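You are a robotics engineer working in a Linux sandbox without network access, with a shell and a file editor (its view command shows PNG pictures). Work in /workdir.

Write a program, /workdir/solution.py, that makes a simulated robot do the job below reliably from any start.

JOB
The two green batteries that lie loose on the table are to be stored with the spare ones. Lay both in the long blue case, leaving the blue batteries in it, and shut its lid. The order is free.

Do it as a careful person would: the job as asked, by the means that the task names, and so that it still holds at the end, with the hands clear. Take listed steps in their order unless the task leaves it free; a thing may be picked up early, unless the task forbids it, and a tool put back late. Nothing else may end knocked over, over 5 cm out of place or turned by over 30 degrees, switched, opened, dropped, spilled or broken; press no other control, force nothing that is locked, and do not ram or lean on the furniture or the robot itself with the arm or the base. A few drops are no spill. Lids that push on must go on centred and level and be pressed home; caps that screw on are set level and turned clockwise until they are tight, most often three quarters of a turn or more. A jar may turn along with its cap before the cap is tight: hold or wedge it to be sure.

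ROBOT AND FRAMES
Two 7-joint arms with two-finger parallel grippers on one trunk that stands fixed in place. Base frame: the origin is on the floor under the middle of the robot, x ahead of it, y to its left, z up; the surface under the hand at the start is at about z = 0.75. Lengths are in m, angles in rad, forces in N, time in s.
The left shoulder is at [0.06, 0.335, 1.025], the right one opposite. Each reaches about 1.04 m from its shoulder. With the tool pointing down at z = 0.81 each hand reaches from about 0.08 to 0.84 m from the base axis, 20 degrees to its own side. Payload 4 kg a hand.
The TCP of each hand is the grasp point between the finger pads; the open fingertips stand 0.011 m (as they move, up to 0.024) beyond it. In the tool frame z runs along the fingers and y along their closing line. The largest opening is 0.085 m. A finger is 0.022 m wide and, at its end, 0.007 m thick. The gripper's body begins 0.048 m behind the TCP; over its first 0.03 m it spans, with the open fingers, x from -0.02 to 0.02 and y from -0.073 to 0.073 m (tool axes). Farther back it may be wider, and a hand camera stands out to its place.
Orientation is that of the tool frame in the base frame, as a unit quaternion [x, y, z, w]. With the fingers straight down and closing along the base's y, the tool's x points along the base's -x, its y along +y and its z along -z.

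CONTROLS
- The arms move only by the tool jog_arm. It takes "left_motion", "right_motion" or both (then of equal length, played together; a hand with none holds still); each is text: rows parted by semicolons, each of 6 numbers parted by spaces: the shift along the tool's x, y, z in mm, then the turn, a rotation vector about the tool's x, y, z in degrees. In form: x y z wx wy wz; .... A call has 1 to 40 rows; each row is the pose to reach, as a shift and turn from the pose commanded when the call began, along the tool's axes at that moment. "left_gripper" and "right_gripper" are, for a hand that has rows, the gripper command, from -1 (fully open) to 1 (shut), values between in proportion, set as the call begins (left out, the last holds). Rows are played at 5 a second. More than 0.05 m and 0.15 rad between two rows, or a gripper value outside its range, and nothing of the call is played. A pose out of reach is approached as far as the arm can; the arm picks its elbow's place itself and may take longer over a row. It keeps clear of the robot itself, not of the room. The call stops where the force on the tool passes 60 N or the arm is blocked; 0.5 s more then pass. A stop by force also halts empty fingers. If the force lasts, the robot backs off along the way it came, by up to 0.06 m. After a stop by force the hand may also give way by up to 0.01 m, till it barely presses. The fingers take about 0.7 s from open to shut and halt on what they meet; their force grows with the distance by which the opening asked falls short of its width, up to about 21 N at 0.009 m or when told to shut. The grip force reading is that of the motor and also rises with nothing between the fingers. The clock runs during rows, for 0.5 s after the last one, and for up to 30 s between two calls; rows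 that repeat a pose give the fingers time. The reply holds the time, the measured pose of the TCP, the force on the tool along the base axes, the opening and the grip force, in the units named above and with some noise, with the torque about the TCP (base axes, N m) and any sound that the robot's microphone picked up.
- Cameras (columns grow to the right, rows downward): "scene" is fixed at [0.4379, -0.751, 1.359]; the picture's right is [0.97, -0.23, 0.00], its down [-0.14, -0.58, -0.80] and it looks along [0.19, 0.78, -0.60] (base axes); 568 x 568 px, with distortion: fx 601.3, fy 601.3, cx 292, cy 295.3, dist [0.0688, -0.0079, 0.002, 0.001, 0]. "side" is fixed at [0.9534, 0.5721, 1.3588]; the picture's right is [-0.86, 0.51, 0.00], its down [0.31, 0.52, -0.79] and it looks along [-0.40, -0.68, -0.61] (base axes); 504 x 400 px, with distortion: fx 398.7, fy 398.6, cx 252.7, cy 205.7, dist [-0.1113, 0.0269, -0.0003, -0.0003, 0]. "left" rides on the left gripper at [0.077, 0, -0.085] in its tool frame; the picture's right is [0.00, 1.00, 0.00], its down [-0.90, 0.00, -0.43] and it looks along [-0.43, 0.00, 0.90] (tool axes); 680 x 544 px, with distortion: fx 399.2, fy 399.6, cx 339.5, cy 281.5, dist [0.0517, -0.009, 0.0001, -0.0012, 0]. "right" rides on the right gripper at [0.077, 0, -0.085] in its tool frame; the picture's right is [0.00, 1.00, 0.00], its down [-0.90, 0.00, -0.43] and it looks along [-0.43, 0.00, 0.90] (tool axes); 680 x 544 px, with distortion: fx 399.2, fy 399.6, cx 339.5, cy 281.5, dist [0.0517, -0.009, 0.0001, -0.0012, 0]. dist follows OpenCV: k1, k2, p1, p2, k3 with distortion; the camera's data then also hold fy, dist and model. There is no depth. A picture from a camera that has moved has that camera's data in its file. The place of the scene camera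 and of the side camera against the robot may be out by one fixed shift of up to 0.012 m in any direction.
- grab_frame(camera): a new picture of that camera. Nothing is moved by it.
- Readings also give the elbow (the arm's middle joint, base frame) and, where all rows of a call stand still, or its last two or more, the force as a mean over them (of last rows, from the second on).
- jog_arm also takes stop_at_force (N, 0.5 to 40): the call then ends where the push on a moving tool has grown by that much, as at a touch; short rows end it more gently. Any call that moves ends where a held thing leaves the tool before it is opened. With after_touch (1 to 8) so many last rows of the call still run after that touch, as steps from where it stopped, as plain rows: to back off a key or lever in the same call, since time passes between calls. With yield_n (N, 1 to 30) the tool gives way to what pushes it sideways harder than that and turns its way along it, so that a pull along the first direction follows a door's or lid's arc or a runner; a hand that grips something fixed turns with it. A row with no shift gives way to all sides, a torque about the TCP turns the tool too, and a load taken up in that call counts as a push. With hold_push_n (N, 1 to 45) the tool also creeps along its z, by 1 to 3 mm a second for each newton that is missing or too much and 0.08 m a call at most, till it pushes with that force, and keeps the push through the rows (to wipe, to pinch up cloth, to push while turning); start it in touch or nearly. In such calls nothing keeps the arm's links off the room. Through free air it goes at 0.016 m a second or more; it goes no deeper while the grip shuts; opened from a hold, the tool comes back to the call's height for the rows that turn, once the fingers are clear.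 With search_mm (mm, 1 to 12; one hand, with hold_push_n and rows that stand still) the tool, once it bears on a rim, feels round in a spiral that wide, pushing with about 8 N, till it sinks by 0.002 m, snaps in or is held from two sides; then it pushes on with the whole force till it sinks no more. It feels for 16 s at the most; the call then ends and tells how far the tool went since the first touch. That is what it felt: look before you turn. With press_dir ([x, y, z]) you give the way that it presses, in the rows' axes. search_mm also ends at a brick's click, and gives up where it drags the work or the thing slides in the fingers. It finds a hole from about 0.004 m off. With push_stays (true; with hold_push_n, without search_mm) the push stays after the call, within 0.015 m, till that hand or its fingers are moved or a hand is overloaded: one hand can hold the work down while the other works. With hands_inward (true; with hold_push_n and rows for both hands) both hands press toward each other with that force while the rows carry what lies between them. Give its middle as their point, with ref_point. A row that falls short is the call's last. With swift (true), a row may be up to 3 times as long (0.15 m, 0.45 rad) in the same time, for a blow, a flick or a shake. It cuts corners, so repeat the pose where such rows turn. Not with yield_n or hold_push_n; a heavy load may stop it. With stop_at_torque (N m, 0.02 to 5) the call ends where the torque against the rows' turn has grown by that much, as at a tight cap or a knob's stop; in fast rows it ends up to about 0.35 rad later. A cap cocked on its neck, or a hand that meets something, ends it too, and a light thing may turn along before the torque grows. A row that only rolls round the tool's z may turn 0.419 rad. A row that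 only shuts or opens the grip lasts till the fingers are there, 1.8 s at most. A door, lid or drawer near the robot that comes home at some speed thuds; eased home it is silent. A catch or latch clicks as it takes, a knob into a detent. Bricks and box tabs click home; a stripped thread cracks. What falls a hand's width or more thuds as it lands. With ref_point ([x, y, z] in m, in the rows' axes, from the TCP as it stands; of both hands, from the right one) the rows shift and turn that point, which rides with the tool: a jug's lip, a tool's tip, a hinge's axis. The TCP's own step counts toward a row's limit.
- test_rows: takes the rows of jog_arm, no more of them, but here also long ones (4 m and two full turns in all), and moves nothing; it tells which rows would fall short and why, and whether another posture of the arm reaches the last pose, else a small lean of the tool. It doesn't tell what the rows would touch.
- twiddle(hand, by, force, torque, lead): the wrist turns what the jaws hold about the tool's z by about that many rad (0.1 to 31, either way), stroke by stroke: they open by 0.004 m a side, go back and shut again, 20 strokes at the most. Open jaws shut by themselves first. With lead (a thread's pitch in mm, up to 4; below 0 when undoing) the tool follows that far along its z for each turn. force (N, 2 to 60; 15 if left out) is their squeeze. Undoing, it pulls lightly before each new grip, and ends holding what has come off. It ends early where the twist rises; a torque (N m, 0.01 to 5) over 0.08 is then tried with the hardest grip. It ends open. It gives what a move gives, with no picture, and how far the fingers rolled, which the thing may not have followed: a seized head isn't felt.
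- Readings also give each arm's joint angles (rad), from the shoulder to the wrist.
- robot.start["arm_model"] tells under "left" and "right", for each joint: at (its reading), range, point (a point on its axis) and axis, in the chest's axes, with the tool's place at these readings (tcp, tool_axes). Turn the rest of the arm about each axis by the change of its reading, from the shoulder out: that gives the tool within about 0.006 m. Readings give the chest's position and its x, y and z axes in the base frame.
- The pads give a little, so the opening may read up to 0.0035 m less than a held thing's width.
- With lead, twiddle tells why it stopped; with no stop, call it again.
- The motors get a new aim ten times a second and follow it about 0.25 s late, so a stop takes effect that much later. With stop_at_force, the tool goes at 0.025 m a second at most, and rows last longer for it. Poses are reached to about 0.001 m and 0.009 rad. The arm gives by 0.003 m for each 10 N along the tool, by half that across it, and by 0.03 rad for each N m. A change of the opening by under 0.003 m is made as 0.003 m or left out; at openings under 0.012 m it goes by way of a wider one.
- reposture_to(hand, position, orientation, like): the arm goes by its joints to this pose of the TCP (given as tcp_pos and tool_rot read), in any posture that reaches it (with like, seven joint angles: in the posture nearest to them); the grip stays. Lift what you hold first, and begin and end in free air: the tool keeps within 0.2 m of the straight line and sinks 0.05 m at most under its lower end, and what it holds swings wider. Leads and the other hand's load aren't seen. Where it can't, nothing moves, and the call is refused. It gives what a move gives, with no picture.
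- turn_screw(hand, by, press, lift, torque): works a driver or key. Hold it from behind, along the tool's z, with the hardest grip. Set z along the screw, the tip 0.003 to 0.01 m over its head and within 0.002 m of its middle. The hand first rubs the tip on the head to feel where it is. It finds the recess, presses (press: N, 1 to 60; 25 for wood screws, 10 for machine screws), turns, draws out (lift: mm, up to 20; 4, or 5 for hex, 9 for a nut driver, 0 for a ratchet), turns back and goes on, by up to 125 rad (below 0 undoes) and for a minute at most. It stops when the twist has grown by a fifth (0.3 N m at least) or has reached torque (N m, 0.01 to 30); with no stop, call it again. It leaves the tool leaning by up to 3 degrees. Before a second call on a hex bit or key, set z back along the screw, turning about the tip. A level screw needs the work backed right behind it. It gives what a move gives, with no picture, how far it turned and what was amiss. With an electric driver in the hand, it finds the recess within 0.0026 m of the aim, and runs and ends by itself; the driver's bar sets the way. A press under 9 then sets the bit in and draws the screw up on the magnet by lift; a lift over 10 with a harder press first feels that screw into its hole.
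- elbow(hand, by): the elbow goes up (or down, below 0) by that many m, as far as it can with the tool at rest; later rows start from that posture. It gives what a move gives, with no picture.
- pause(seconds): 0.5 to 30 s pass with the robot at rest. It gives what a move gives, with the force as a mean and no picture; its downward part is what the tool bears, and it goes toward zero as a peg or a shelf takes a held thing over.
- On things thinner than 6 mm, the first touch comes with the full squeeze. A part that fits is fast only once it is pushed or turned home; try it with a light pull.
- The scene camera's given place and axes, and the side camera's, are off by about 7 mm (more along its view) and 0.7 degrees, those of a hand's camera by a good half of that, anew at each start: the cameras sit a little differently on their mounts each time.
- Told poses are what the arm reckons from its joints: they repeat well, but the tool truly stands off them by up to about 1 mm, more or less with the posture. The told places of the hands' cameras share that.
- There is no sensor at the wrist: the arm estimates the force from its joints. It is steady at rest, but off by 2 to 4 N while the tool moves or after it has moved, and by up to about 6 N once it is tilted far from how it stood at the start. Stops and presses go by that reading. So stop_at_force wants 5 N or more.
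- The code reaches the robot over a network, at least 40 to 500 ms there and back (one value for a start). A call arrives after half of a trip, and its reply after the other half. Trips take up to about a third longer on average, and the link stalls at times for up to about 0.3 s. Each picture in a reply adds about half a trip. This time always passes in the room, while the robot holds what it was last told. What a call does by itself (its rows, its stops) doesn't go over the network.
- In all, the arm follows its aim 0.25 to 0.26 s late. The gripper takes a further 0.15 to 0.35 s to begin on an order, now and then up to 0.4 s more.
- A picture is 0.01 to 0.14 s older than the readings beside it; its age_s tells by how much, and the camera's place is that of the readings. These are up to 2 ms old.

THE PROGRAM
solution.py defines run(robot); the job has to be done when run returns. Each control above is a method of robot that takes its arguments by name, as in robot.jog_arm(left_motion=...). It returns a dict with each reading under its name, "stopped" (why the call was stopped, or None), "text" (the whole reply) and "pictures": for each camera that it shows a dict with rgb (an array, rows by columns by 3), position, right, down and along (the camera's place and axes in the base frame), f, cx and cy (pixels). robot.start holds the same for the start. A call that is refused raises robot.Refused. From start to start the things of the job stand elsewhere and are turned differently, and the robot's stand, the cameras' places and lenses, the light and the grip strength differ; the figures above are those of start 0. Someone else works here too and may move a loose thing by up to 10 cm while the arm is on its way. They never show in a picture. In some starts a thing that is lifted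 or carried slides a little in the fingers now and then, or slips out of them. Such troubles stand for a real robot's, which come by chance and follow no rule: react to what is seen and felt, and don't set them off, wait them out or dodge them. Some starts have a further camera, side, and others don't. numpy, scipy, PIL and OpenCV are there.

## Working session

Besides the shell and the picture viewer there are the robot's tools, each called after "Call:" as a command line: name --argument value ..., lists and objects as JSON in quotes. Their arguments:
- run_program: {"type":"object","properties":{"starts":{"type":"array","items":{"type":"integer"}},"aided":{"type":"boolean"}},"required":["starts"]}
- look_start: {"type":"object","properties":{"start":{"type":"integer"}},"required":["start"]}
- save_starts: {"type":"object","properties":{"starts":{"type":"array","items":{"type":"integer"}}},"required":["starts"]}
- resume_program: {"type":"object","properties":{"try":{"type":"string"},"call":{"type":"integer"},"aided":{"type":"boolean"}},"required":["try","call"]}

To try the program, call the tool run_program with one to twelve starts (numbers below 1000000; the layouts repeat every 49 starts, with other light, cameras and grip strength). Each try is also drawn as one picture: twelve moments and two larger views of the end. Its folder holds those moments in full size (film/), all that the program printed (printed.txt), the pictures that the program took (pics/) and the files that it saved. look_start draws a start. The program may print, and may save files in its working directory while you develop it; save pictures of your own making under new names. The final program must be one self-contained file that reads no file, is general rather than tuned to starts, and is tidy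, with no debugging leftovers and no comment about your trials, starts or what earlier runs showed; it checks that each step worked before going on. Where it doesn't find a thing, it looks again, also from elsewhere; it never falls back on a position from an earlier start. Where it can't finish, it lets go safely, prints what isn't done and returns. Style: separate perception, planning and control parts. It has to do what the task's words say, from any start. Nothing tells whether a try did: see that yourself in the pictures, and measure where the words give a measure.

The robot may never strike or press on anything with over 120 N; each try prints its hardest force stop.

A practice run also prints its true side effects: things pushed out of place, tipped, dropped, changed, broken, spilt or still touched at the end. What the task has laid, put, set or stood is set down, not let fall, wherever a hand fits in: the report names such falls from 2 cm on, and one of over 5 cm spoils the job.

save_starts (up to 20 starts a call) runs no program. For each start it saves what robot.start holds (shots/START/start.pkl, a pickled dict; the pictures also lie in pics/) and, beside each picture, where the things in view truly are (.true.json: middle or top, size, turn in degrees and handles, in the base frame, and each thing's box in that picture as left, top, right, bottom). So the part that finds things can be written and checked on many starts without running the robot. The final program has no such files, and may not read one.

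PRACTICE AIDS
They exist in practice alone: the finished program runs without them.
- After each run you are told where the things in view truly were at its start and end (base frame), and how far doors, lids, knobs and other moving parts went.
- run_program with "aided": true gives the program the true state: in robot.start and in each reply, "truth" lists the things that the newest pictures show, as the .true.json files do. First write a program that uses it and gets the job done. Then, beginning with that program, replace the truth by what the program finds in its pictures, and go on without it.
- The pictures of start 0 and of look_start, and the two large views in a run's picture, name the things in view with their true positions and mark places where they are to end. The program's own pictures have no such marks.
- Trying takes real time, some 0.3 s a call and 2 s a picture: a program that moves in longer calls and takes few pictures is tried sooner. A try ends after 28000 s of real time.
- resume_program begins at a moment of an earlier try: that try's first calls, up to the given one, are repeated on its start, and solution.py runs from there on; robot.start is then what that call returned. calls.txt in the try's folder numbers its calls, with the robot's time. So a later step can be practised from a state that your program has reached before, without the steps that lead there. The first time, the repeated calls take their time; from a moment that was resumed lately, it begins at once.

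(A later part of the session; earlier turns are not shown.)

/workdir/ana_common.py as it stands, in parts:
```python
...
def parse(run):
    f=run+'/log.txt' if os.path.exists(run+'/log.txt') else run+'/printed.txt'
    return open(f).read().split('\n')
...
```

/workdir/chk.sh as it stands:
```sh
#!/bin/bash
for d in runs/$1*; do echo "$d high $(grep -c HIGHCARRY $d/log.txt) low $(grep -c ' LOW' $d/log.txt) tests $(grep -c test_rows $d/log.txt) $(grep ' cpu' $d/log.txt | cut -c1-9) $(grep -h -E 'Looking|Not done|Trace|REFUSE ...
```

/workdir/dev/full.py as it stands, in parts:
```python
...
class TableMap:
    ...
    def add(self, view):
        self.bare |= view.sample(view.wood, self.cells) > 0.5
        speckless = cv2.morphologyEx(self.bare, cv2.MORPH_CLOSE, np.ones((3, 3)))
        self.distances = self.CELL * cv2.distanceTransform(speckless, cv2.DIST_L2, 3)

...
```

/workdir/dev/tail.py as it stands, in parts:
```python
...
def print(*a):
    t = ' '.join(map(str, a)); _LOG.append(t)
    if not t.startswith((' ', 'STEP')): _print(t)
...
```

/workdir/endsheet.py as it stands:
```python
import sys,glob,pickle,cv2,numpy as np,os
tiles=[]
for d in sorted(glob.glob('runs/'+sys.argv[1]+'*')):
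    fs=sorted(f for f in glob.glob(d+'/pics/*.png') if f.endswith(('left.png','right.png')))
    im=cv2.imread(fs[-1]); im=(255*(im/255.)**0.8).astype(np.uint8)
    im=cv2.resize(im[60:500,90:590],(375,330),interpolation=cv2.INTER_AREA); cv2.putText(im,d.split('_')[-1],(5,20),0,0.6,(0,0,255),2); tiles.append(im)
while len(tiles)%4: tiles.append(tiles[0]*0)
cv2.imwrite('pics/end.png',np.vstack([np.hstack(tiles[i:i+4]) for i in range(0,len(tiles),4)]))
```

View /workdir/pics/end.png

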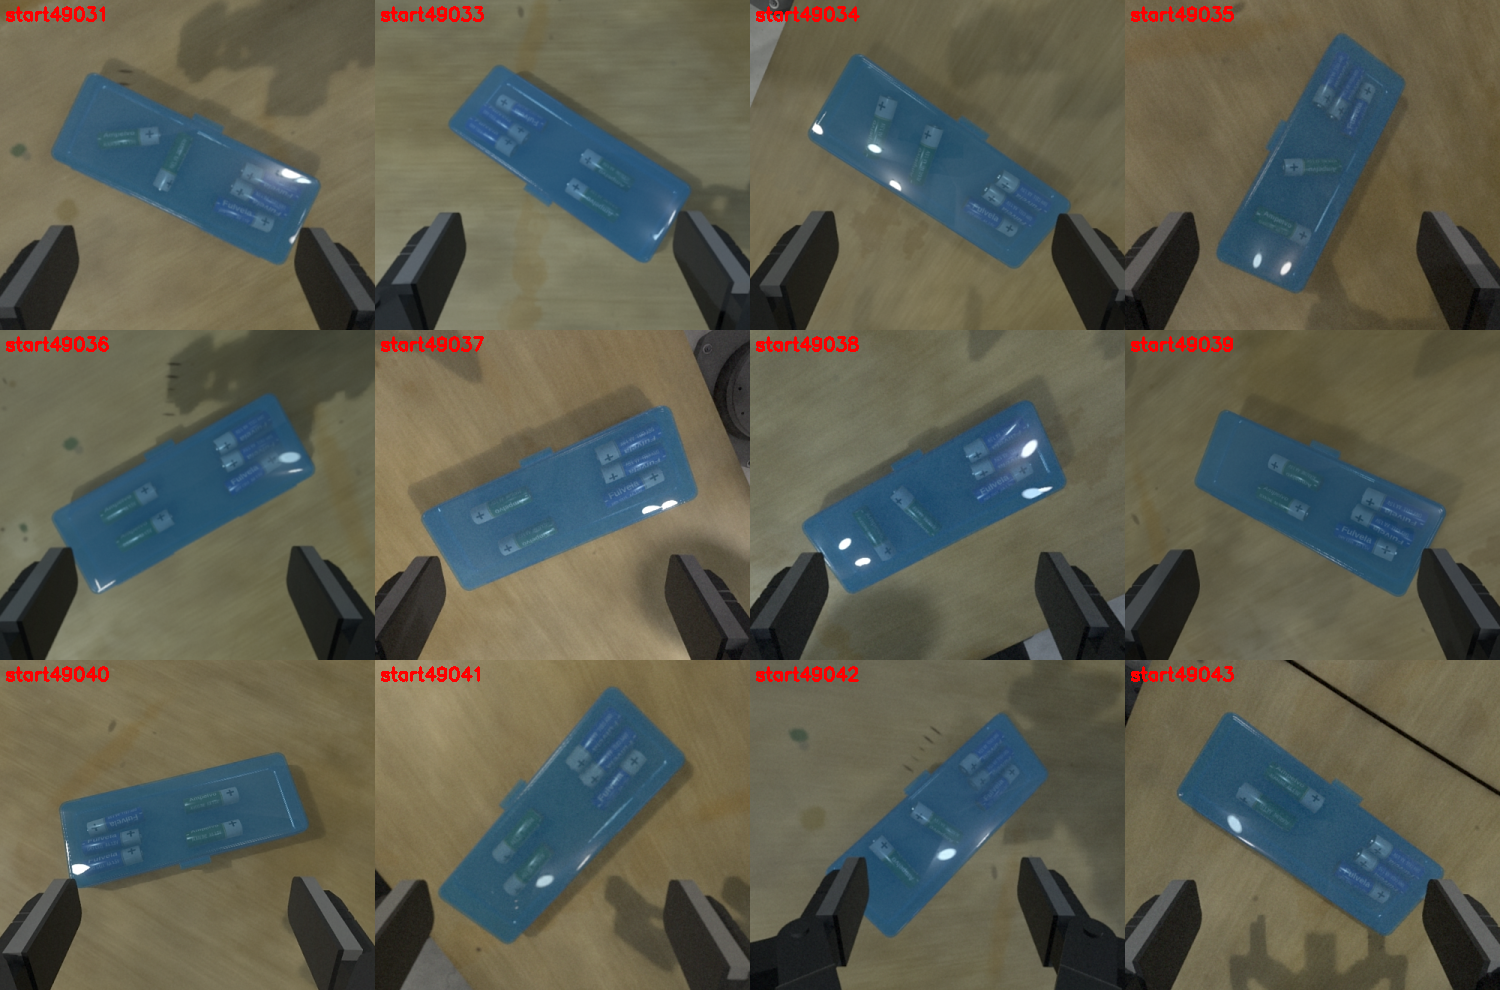

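Call:
run_program --starts '[49044,49045,49046,49047,49048,49053,49102,49051,49100,49050,49073,49064]'

```text
start 49044: the program ran to its end; ended at 211 s after 85 calls; force stops 0; side effects: none; picture: runs/023_start49044/film.png
truly, at the start (base frame, m): remote battery middle [0.583, -0.233, 0.757], turned -145.0 degrees; blue case top [0.43, 0.161, 0.754], turned -142.0 degrees; remote battery middle [0.767, 0.225, 0.757], turned 110.0 degrees; blue case lid middle [0.452, 0.133, 0.809], turned to 79.9 degrees (shut 0.0, open 95.0); reverse button middle [0.647, 0.484, 0.777], slid to -0.0 (shut 0.0, open 0.002); remote control middle [0.612, 0.49, 0.763], turned -86.0 degrees; forward button middle [0.646, 0.5, 0.777], slid to -0.0 (shut 0.0, open 0.002); new battery middle [0.469, 0.218, 0.761], turned -140.0 degrees; new battery middle [0.478, 0.204, 0.761], turned -143.0 degrees; plastic pot plant middle [0.614, 0.584, 0.823], turned -90.0 degrees; new battery middle [0.484, 0.187, 0.761], turned 42.0 degrees; plush bee middle [0.717, 0.367, 0.778]; blue case middle [0.43, 0.161, 0.76], turned -142.0 degrees; plush lamb middle [0.798, 0.495, 0.778]; plush cloud middle [0.74, 0.614, 0.77]
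truly, at the end (base frame, m): remote battery middle [0.393, 0.151, 0.761], turned -141.0 degrees; blue case top [0.43, 0.161, 0.754], turned -142.0 degrees; remote battery middle [0.417, 0.139, 0.761], turned 39.0 degrees; blue case lid middle [0.43, 0.162, 0.775], turned to -0.0 degrees (shut 0.0, open 95.0); new battery middle [0.47, 0.218, 0.761], turned -140.0 degrees; plastic pot plant middle [0.614, 0.584, 0.823], turned -90.0 degrees; remote control middle [0.612, 0.49, 0.763], turned -86.0 degrees; new battery middle [0.478, 0.204, 0.761], turned -143.0 degrees; reverse button middle [0.647, 0.484, 0.777], slid to -0.0 (shut 0.0, open 0.002); forward button middle [0.646, 0.5, 0.777], slid to -0.0 (shut 0.0, open 0.002); new battery middle [0.484, 0.187, 0.761], turned 42.0 degrees; blue case middle [0.43, 0.161, 0.76], turned -142.0 degrees; notebook middle [0.63, -0.58, 0.756], turned -6.0 degrees
truly, parts that move: blue case lid turns from 0 (shut) to 95 (open) degrees: 79.9 at the start, -0 to 79.9 on the way, -0 at the end; reverse button slides from 0 (shut) to 2 (open) mm: -0 at the start, -0 to -0 on the way, -0 at the end; forward button slides from 0 (shut) to 2 (open) mm: -0 at the start, -0 to -0 on the way, -0 at the end; test button slides from 0 (shut) to 3 (open) mm: -0 at the start, -0 to -0 on the way, -0 at the end; clear case lid turns from 0 (shut) to 95 (open) degrees: -0 at the start, -0 to -0 on the way, -0 at the end; pink case lid turns from 0 (shut) to 95 (open) degrees: -0 at the start, -0 to -0 on the way, -0 at the end
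Done: both green batteries lie in the case and its lid is shut.

start 49045: the program ran to its end; ended at 175 s after 100 calls; force stops 0; side effects: none; picture: runs/023_start49045/film.png
truly, at the start (base frame, m): remote battery middle [0.678, -0.07, 0.757], turned 0.0 degrees; blue case top [0.874, -0.04, 0.754], turned 117.0 degrees; remote battery middle [0.744, 0.304, 0.757], turned 158.0 degrees; blue case lid middle [0.842, -0.056, 0.809], turned to 79.9 degrees (shut 0.0, open 95.0); new battery middle [0.889, -0.098, 0.761], turned -59.0 degrees; blue case middle [0.874, -0.04, 0.76], turned 117.0 degrees
truly, at the end (base frame, m): remote battery middle [0.862, -0.017, 0.761], turned 29.0 degrees; blue case top [0.875, -0.04, 0.754], turned 117.0 degrees; remote battery middle [0.848, 0.008, 0.761], turned -167.0 degrees; blue case lid middle [0.875, -0.039, 0.775], turned to -0.0 degrees (shut 0.0, open 95.0)
truly, parts that move: blue case lid turns from 0 (shut) to 95 (open) degrees: 79.9 at the start, -0 to 89.7 on the way, -0 at the end; pink case lid turns from 0 (shut) to 95 (open) degrees: -0 at the start, -0 to -0 on the way, -0 at the end; test button slides from 0 (shut) to 3 (open) mm: -0 at the start, -0 to -0 on the way, -0 at the end; reverse button slides from 0 (shut) to 2 (open) mm: -0 at the start, -0 to -0 on the way, -0 at the end; forward button slides from 0 (shut) to 2 (open) mm: -0 at the start, -0 to -0 on the way, -0 at the end
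Done: both green batteries lie in the case and its lid is shut.

start 49046: the program ran to its end; ended at 189 s after 108 calls; force stops 0; side effects: none; picture: runs/023_start49046/film.png
truly, at the start (base frame, m): remote battery middle [0.716, -0.232, 0.757], turned -45.0 degrees; blue case top [0.85, -0.03, 0.754], turned -18.0 degrees; remote battery middle [0.826, 0.201, 0.757], turned -88.0 degrees; blue case lid middle [0.861, 0.004, 0.809], turned to 79.9 degrees (shut 0.0, open 95.0); new battery middle [0.788, -0.015, 0.761], turned -19.0 degrees; new battery middle [0.799, 0.0, 0.761], turned 166.0 degrees; new battery middle [0.781, -0.029, 0.761], turned -16.0 degrees
truly, at the end (base frame, m): remote battery middle [0.915, -0.051, 0.761], turned 43.0 degrees; blue case top [0.85, -0.03, 0.754], turned -18.0 degrees; remote battery middle [0.855, -0.028, 0.761], turned -138.0 degrees; blue case lid middle [0.85, -0.031, 0.775], turned to -0.0 degrees (shut 0.0, open 95.0)
truly, parts that move: blue case lid turns from 0 (shut) to 95 (open) degrees: 79.9 at the start, -0 to 79.9 on the way, -0 at the end; pink case lid turns from 0 (shut) to 95 (open) degrees: -0 at the start, -0 to -0 on the way, -0 at the end; test button slides from 0 (shut) to 3 (open) mm: -0 at the start, -0 to -0 on the way, -0 at the end; reverse button slides from 0 (shut) to 2 (open) mm: -0 at the start, -0 to -0 on the way, -0 at the end; forward button slides from 0 (shut) to 2 (open) mm: -0 at the start, -0 to -0 on the way, -0 at the end
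Done: both green batteries lie in the case and its lid is shut.

start 49047: the program ran to its end; ended at 232 s after 108 calls; force stops 0; side effects: none; picture: runs/023_start49047/film.png
truly, at the start (base frame, m): remote battery middle [0.759, -0.149, 0.757], turned -89.0 degrees; blue case top [0.636, -0.075, 0.754], turned -35.0 degrees; remote battery middle [0.908, 0.187, 0.757], turned 79.0 degrees; blue case lid middle [0.657, -0.046, 0.809], turned to 79.9 degrees (shut 0.0, open 95.0); new battery middle [0.596, -0.031, 0.761], turned 149.0 degrees; new battery middle [0.581, -0.042, 0.761], turned -36.0 degrees; new battery middle [0.57, -0.054, 0.761], turned -33.0 degrees; blue case middle [0.636, -0.075, 0.76], turned -35.0 degrees
truly, at the end (base frame, m): remote battery middle [0.686, -0.109, 0.761], turned -125.0 degrees; blue case top [0.636, -0.075, 0.754], turned -35.0 degrees; remote battery middle [0.65, -0.082, 0.761], turned 70.0 degrees; blue case lid middle [0.636, -0.076, 0.775], turned to -0.0 degrees (shut 0.0, open 95.0)
truly, parts that move: blue case lid turns from 0 (shut) to 95 (open) degrees: 79.9 at the start, -0 to 79.9 on the way, -0 at the end; test button slides from 0 (shut) to 3 (open) mm: -0 at the start, -0 to -0 on the way, -0 at the end; pink case lid turns from 0 (shut) to 95 (open) degrees: -0 at the start, -0 to -0 on the way, -0 at the end; clear case lid turns from 0 (shut) to 95 (open) degrees: -0 at the start, -0 to -0 on the way, -0 at the end
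Done: both green batteries lie in the case and its lid is shut.

start 49048: the program ran to its end; ended at 158 s after 85 calls; force stops 0; side effects: none; picture: runs/023_start49048/film.png
truly, at the start (base frame, m): remote battery middle [0.702, -0.285, 0.757], turned 70.0 degrees; blue case top [0.767, 0.027, 0.754], turned -49.0 degrees; remote battery middle [0.638, 0.154, 0.757], turned 161.0 degrees; blue case lid middle [0.794, 0.051, 0.809], turned to 79.9 degrees (shut 0.0, open 95.0); new battery middle [0.708, 0.063, 0.761], turned -47.0 degrees; new battery middle [0.722, 0.072, 0.761], turned -50.0 degrees; new battery middle [0.738, 0.079, 0.761], turned 135.0 degrees; blue case middle [0.767, 0.027, 0.76], turned -49.0 degrees
truly, at the end (base frame, m): remote battery middle [0.795, 0.019, 0.761], turned 132.0 degrees; blue case top [0.767, 0.027, 0.754], turned -49.0 degrees; remote battery middle [0.778, 0.0, 0.761], turned 131.0 degrees; blue case lid middle [0.766, 0.026, 0.775], turned to -0.0 degrees (shut 0.0, open 95.0)
truly, parts that move: blue case lid turns from 0 (shut) to 95 (open) degrees: 79.9 at the start, -0 to 79.9 on the way, -0 at the end
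Done: both green batteries lie in the case and its lid is shut.

start 49053: the program ran to its end; ended at 278 s after 121 calls; force stops 0; side effects: none; picture: runs/023_start49053/film.png
truly, at the start (base frame, m): remote battery middle [0.729, -0.176, 0.757], turned -114.0 degrees; blue case top [0.927, 0.004, 0.754], turned 109.0 degrees; remote battery middle [0.758, 0.188, 0.757], turned 49.0 degrees; blue case lid middle [0.893, -0.008, 0.809], turned to 79.9 degrees (shut 0.0, open 95.0)
truly, at the end (base frame, m): remote battery middle [0.927, 0.007, 0.761], turned -158.0 degrees; blue case top [0.927, 0.004, 0.754], turned 109.0 degrees; remote battery middle [0.921, 0.046, 0.761], turned -129.0 degrees; blue case lid middle [0.928, 0.004, 0.775], turned to -0.0 degrees (shut 0.0, open 95.0)
truly, parts that move: blue case lid turns from 0 (shut) to 95 (open) degrees: 79.9 at the start, -0 to 92.3 on the way, -0 at the end; pink case lid turns from 0 (shut) to 95 (open) degrees: -0 at the start, -0 to -0 on the way, -0 at the end
Done: both green batteries lie in the case and its lid is shut.

start 49102: the program ran to its end; ended at 255 s after 121 calls; force stops 0; side effects: none; picture: runs/023_start49102/film.png
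truly, at the start (base frame, m): remote battery middle [0.729, -0.176, 0.757], turned -114.0 degrees; blue case top [0.927, 0.004, 0.754], turned 109.0 degrees; remote battery middle [0.758, 0.188, 0.757], turned 49.0 degrees; blue case lid middle [0.893, -0.008, 0.809], turned to 79.9 degrees (shut 0.0, open 95.0)
truly, at the end (base frame, m): remote battery middle [0.922, 0.012, 0.761], turned 19.0 degrees; blue case top [0.927, 0.004, 0.754], turned 109.0 degrees; remote battery middle [0.922, 0.045, 0.761], turned -130.0 degrees; blue case lid middle [0.928, 0.004, 0.775], turned to -0.0 degrees (shut 0.0, open 95.0)
truly, parts that move: blue case lid turns from 0 (shut) to 95 (open) degrees: 79.9 at the start, -0 to 91.9 on the way, -0 at the end; pink case lid turns from 0 (shut) to 95 (open) degrees: -0 at the start, -0 to -0 on the way, -0 at the end
Done: both green batteries lie in the case and its lid is shut.

start 49051: the program ran to its end; ended at 263 s after 131 calls; force stops 0; side effects: none; picture: runs/023_start49051/film.png
truly, at the start (base frame, m): remote battery middle [0.821, -0.282, 0.757], turned -132.0 degrees; blue case top [0.744, -0.047, 0.754], turned 50.0 degrees; remote battery middle [0.965, 0.219, 0.757], turned -142.0 degrees; blue case lid middle [0.716, -0.024, 0.809], turned to 79.9 degrees (shut 0.0, open 95.0); new battery middle [0.706, -0.099, 0.761], turned 49.0 degrees; new battery middle [0.697, -0.083, 0.761], turned -126.0 degrees; new battery middle [0.717, -0.111, 0.761], turned 52.0 degrees; blue case middle [0.744, -0.047, 0.76], turned 50.0 degrees
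truly, at the end (base frame, m): remote battery middle [0.783, -0.002, 0.761], turned -54.0 degrees; blue case top [0.745, -0.047, 0.754], turned 50.0 degrees; remote battery middle [0.751, -0.041, 0.761], turned -40.0 degrees; blue case lid middle [0.745, -0.047, 0.775], turned to -0.0 degrees (shut 0.0, open 95.0)
truly, parts that move: blue case lid turns from 0 (shut) to 95 (open) degrees: 79.9 at the start, -0 to 92.1 on the way, -0 at the end; pink case lid turns from 0 (shut) to 95 (open) degrees: -0 at the start, -0 to -0 on the way, -0 at the end; forward button slides from 0 (shut) to 2 (open) mm: -0 at the start, -0 to -0 on the way, -0 at the end; clear case lid turns from 0 (shut) to 95 (open) degrees: -0 at the start, -0 to -0 on the way, -0 at the end
Done: both green batteries lie in the case and its lid is shut.

start 49100: the program ran to its end; ended at 290 s after 128 calls; force stops 0; side effects: none; picture: runs/023_start49100/film.png
truly, at the start (base frame, m): remote battery middle [0.821, -0.282, 0.757], turned -132.0 degrees; blue case top [0.744, -0.047, 0.754], turned 50.0 degrees; remote battery middle [0.965, 0.219, 0.757], turned -142.0 degrees; blue case lid middle [0.716, -0.024, 0.809], turned to 79.9 degrees (shut 0.0, open 95.0); new battery middle [0.706, -0.099, 0.761], turned 49.0 degrees; new battery middle [0.717, -0.111, 0.761], turned 52.0 degrees; new battery middle [0.697, -0.083, 0.761], turned -126.0 degrees
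truly, at the end (base frame, m): remote battery middle [0.757, -0.036, 0.761], turned -39.0 degrees; blue case top [0.744, -0.047, 0.754], turned 50.0 degrees; remote battery middle [0.788, 0.002, 0.761], turned -39.0 degrees; blue case lid middle [0.745, -0.048, 0.775], turned to -0.0 degrees (shut 0.0, open 95.0)
truly, parts that move: blue case lid turns from 0 (shut) to 95 (open) degrees: 79.9 at the start, -0 to 91.5 on the way, -0 at the end; pink case lid turns from 0 (shut) to 95 (open) degrees: -0 at the start, -0 to -0 on the way, -0 at the end; clear case lid turns from 0 (shut) to 95 (open) degrees: -0 at the start, -0 to -0 on the way, -0 at the end
Done: both green batteries lie in the case and its lid is shut.

start 49050: the program ran to its end; ended at 261 s after 111 calls; force stops 0; side effects: none; picture: runs/023_start49050/film.png
truly, at the start (base frame, m): remote battery middle [0.667, -0.171, 0.757], turned -49.0 degrees; blue case top [0.54, -0.051, 0.754], turned 5.0 degrees; remote battery middle [0.798, 0.251, 0.757], turned 179.0 degrees; blue case lid middle [0.537, -0.015, 0.809], turned to 79.9 degrees (shut 0.0, open 95.0); new battery middle [0.476, -0.077, 0.761], turned 7.0 degrees; new battery middle [0.477, -0.061, 0.761], turned 4.0 degrees; new battery middle [0.481, -0.043, 0.761], turned -171.0 degrees; blue case middle [0.54, -0.051, 0.76], turned 5.0 degrees
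truly, at the end (base frame, m): remote battery middle [0.578, -0.063, 0.761], turned -175.0 degrees; blue case top [0.54, -0.051, 0.754], turned 5.0 degrees; remote battery middle [0.563, -0.032, 0.761], turned -176.0 degrees; blue case lid middle [0.54, -0.052, 0.775], turned to -0.0 degrees (shut 0.0, open 95.0)
truly, parts that move: blue case lid turns from 0 (shut) to 95 (open) degrees: 79.9 at the start, -0 to 79.9 on the way, -0 at the end; pink case lid turns from 0 (shut) to 95 (open) degrees: -0 at the start, -0 to -0 on the way, -0 at the end; reverse button slides from 0 (shut) to 2 (open) mm: -0 at the start, -0 to -0 on the way, -0 at the end; forward button slides from 0 (shut) to 2 (open) mm: -0 at the start, -0 to -0 on the way, -0 at the end
Done: both green batteries lie in the case and its lid is shut.

start 49073: the program ran to its end; ended at 155 s after 84 calls; force stops 0; side effects: none; picture: runs/023_start49073/film.png
truly, at the start (base frame, m): remote battery middle [0.748, -0.211, 0.757], turned 71.0 degrees; blue case top [0.66, 0.106, 0.754], turned 38.0 degrees; remote battery middle [0.855, 0.149, 0.757], turned 151.0 degrees; blue case lid middle [0.638, 0.134, 0.809], turned to 79.9 degrees (shut 0.0, open 95.0); new battery middle [0.607, 0.08, 0.761], turned -138.0 degrees; new battery middle [0.612, 0.063, 0.761], turned 37.0 degrees; blue case middle [0.66, 0.106, 0.76], turned 38.0 degrees; new battery middle [0.621, 0.049, 0.761], turned 40.0 degrees
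truly, at the end (base frame, m): remote battery middle [0.668, 0.111, 0.761], turned 114.0 degrees; blue case top [0.661, 0.105, 0.754], turned 38.0 degrees; remote battery middle [0.71, 0.143, 0.761], turned -50.0 degrees; blue case lid middle [0.661, 0.105, 0.775], turned to -0.0 degrees (shut 0.0, open 95.0)
truly, parts that move: blue case lid turns from 0 (shut) to 95 (open) degrees: 79.9 at the start, -0 to 79.9 on the way, -0 at the end; pink case lid turns from 0 (shut) to 95 (open) degrees: -0 at the start, -0 to -0 on the way, -0 at the end; test button slides from 0 (shut) to 3 (open) mm: -0 at the start, -0 to -0 on the way, -0 at the end
Done: both green batteries lie in the case and its lid is shut.

start 49064: the program ran to its end; ended at 179 s after 93 calls; force stops 0; side effects: none; picture: runs/023_start49064/film.png
truly, at the start (base frame, m): remote battery middle [0.711, -0.051, 0.757], turned 165.0 degrees; blue case top [0.879, 0.226, 0.754], turned 30.0 degrees; remote battery middle [0.55, 0.33, 0.757], turned 52.0 degrees; blue case lid middle [0.861, 0.257, 0.809], turned to 79.9 degrees (shut 0.0, open 95.0)
truly, at the end (base frame, m): remote battery middle [0.893, 0.232, 0.761], turned 119.0 degrees; blue case top [0.879, 0.226, 0.754], turned 30.0 degrees; remote battery middle [0.908, 0.242, 0.761], turned 119.0 degrees; blue case lid middle [0.88, 0.225, 0.775], turned to -0.0 degrees (shut 0.0, open 95.0)
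truly, parts that move: blue case lid turns from 0 (shut) to 95 (open) degrees: 79.9 at the start, -0 to 89.1 on the way, -0 at the end; pink case lid turns from 0 (shut) to 95 (open) degrees: -0 at the start, -0 to -0 on the way, -0 at the end; clear case lid turns from 0 (shut) to 95 (open) degrees: -0 at the start, -0 to -0 on the way, -0 at the end; tester cradle spring slides from 0 (shut) to 6 (open) mm: -0 at the start, -0 to -0 on the way, -0 at the end; test button slides from 0 (shut) to 3 (open) mm: -0 at the start, -0 to -0 on the way, -0 at the end
Done: both green batteries lie in the case and its lid is shut.
```

```bash
cd /workdir && ./chk.sh 023; cat t_moved.py; python endsheet.py 023
```

```text
runs/023_start49044 high 0 low 2 tests 2  cpu 20.9 
runs/023_start49045 high 0 low 2 tests 2  cpu 20.8 
runs/023_start49046 high 0 low 3 tests 3  cpu 11.3 
runs/023_start49047 high 0 low 3 tests 3  cpu 19.8 
runs/023_start49048 high 0 low 2 tests 2  cpu 7.53 
runs/023_start49050 high 0 low 3 tests 3  cpu 26.9 
runs/023_start49051 high 0 low 3 tests 3  cpu 34.5 
runs/023_start49053 high 0 low 3 tests 3  cpu 46.2 
runs/023_start49064 high 0 low 2 tests 2  cpu 20.8 
runs/023_start49073 high 0 low 2 tests 2  cpu 12.4 
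runs/023_start49100 high 0 low 3 tests 3  cpu 33.4 
runs/023_start49102 high 0 low 3 tests 3  cpu 47.4 
import glob,pickle,sys,numpy as np
for d in sorted(glob.glob(sys.argv[1])):
    try: S=pickle.load(open(d+'/shots.pkl','rb')); st=pickle.load(open(d+'/start.pkl','rb'))
    except Exception as e: continue
    first={}
    out=[]
    for i,t in enumerate([st.get('truth')]+[s[2] for s in S]):
        for x in t or []:
            if 'centre' not in x or 'lid' in x['name']: continue
            c=np.array(x['centre']); L=first.setdefault(x['name'],[])
            if x['name']=='remote battery' and c[2]>0.7585: continue
            if not any(np.linalg.norm(c-p)<0.008 for p in L):
                if len(L)>={'remote battery':2,'new battery':3}.get(x['name'],1): out.append((i-1,x['name'],x['centre']))
                L.append(c)
    if out: print(d,out)
```

View /workdir/pics/end.png

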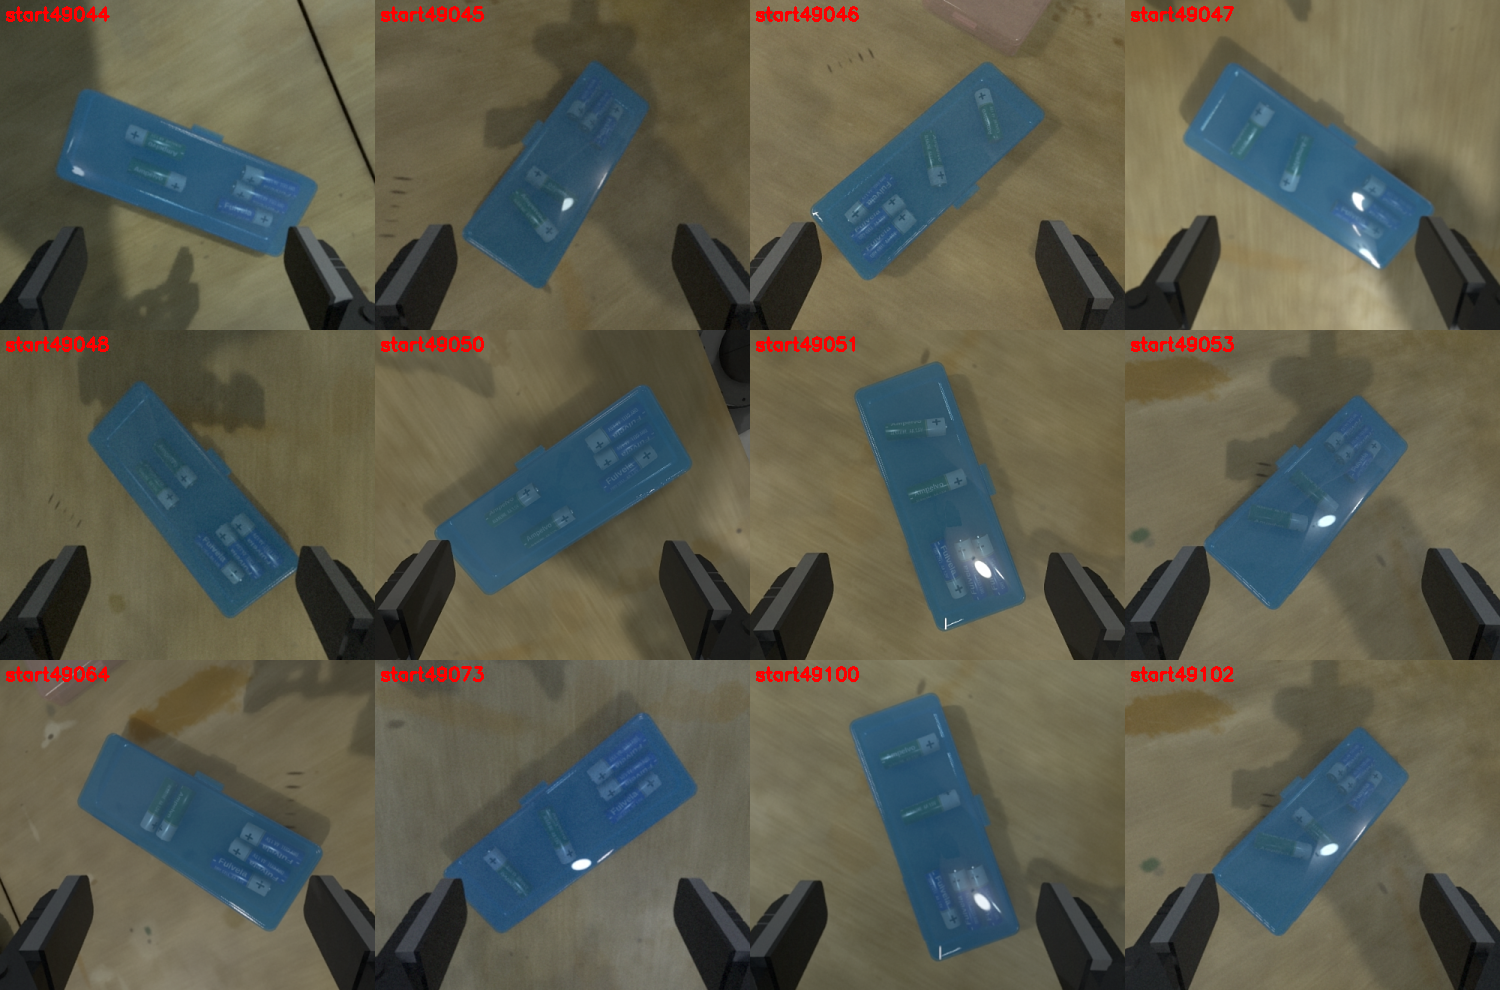

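```bash
cd /workdir && python - <<'EOF'
import ast,re,collections
src=open('dev/full.py').read();t=ast.parse(src)
names=collections.Counter(re.findall(r'[A-Za-z_]\w*',src))
defs=set()
for n in ast.walk(t):
    if isinstance(n,(ast.FunctionDef,ast.ClassDef)): defs.add(n.name)
    elif isinstance(n,ast.Name) and isinstance(n.ctx,ast.Store): defs.add(n.id)
    elif isinstance(n,ast.Attribute) and isinstance(n.ctx,ast.Store): defs.add(n.attr)
    elif isinstance(n,ast.alias): defs.add(n.asname or n.name)
print('once:',[d for d in defs if names[d]==1])
for f in ast.walk(t):
    if isinstance(f,ast.FunctionDef):
        loads={n.id for n in ast.walk(f) if isinstance(n,ast.Name) and isinstance(n.ctx,ast.Load)}
        stores={n.id for n in ast.walk(f) if isinstance(n,ast.Name) and isinstance(n.ctx,ast.Store)}|{a.arg for a in f.args.args}
        u=stores-loads-{'_','self','cls'}
        if u: print(f.name,u)
print([l for l in src.splitlines() if '#' in l and not l.startswith('# ==')])
EOF
cat inj.sh; ./inj.sh "['battery','case_inspect','case_lay','case_shut','slip','slip']"
```

```text
once: ['__matmul__']
measure {'move'}
['# Geometry', '# Perception', "        # The cap doesn't show through the lid, so it is at the end where there is room for it.", '# Planning', 'EASY_REACH, FULL_REACH = 0.66, 0.729    # from the shoulder to the wrist', 'HOVER_Z = TABLE_Z + 0.15                # a hand at this height passes over the open lid', "RIM_LIFT = 0.028                        # takes the fingertips and a battery above the tray's rim", 'PUSH_RADIUS = 0.061                     # how far from the hinge the lid is pushed', 'RELAY_COST = 3.0                        # of setting a battery down on the way and taking it anew', '# The ends are preferred: they can slide twice as far as the round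 sides before they leave the pads.', '# Control', '# The job', '    # ---- keeping track of things', '    # ---- moving things']
#!/bin/bash
cd /workdir; ./build.sh; sed "s/MODES_HERE/$1/" dev/inject.py >> solution.py; python -c "import solution"
1730 solution.py
```

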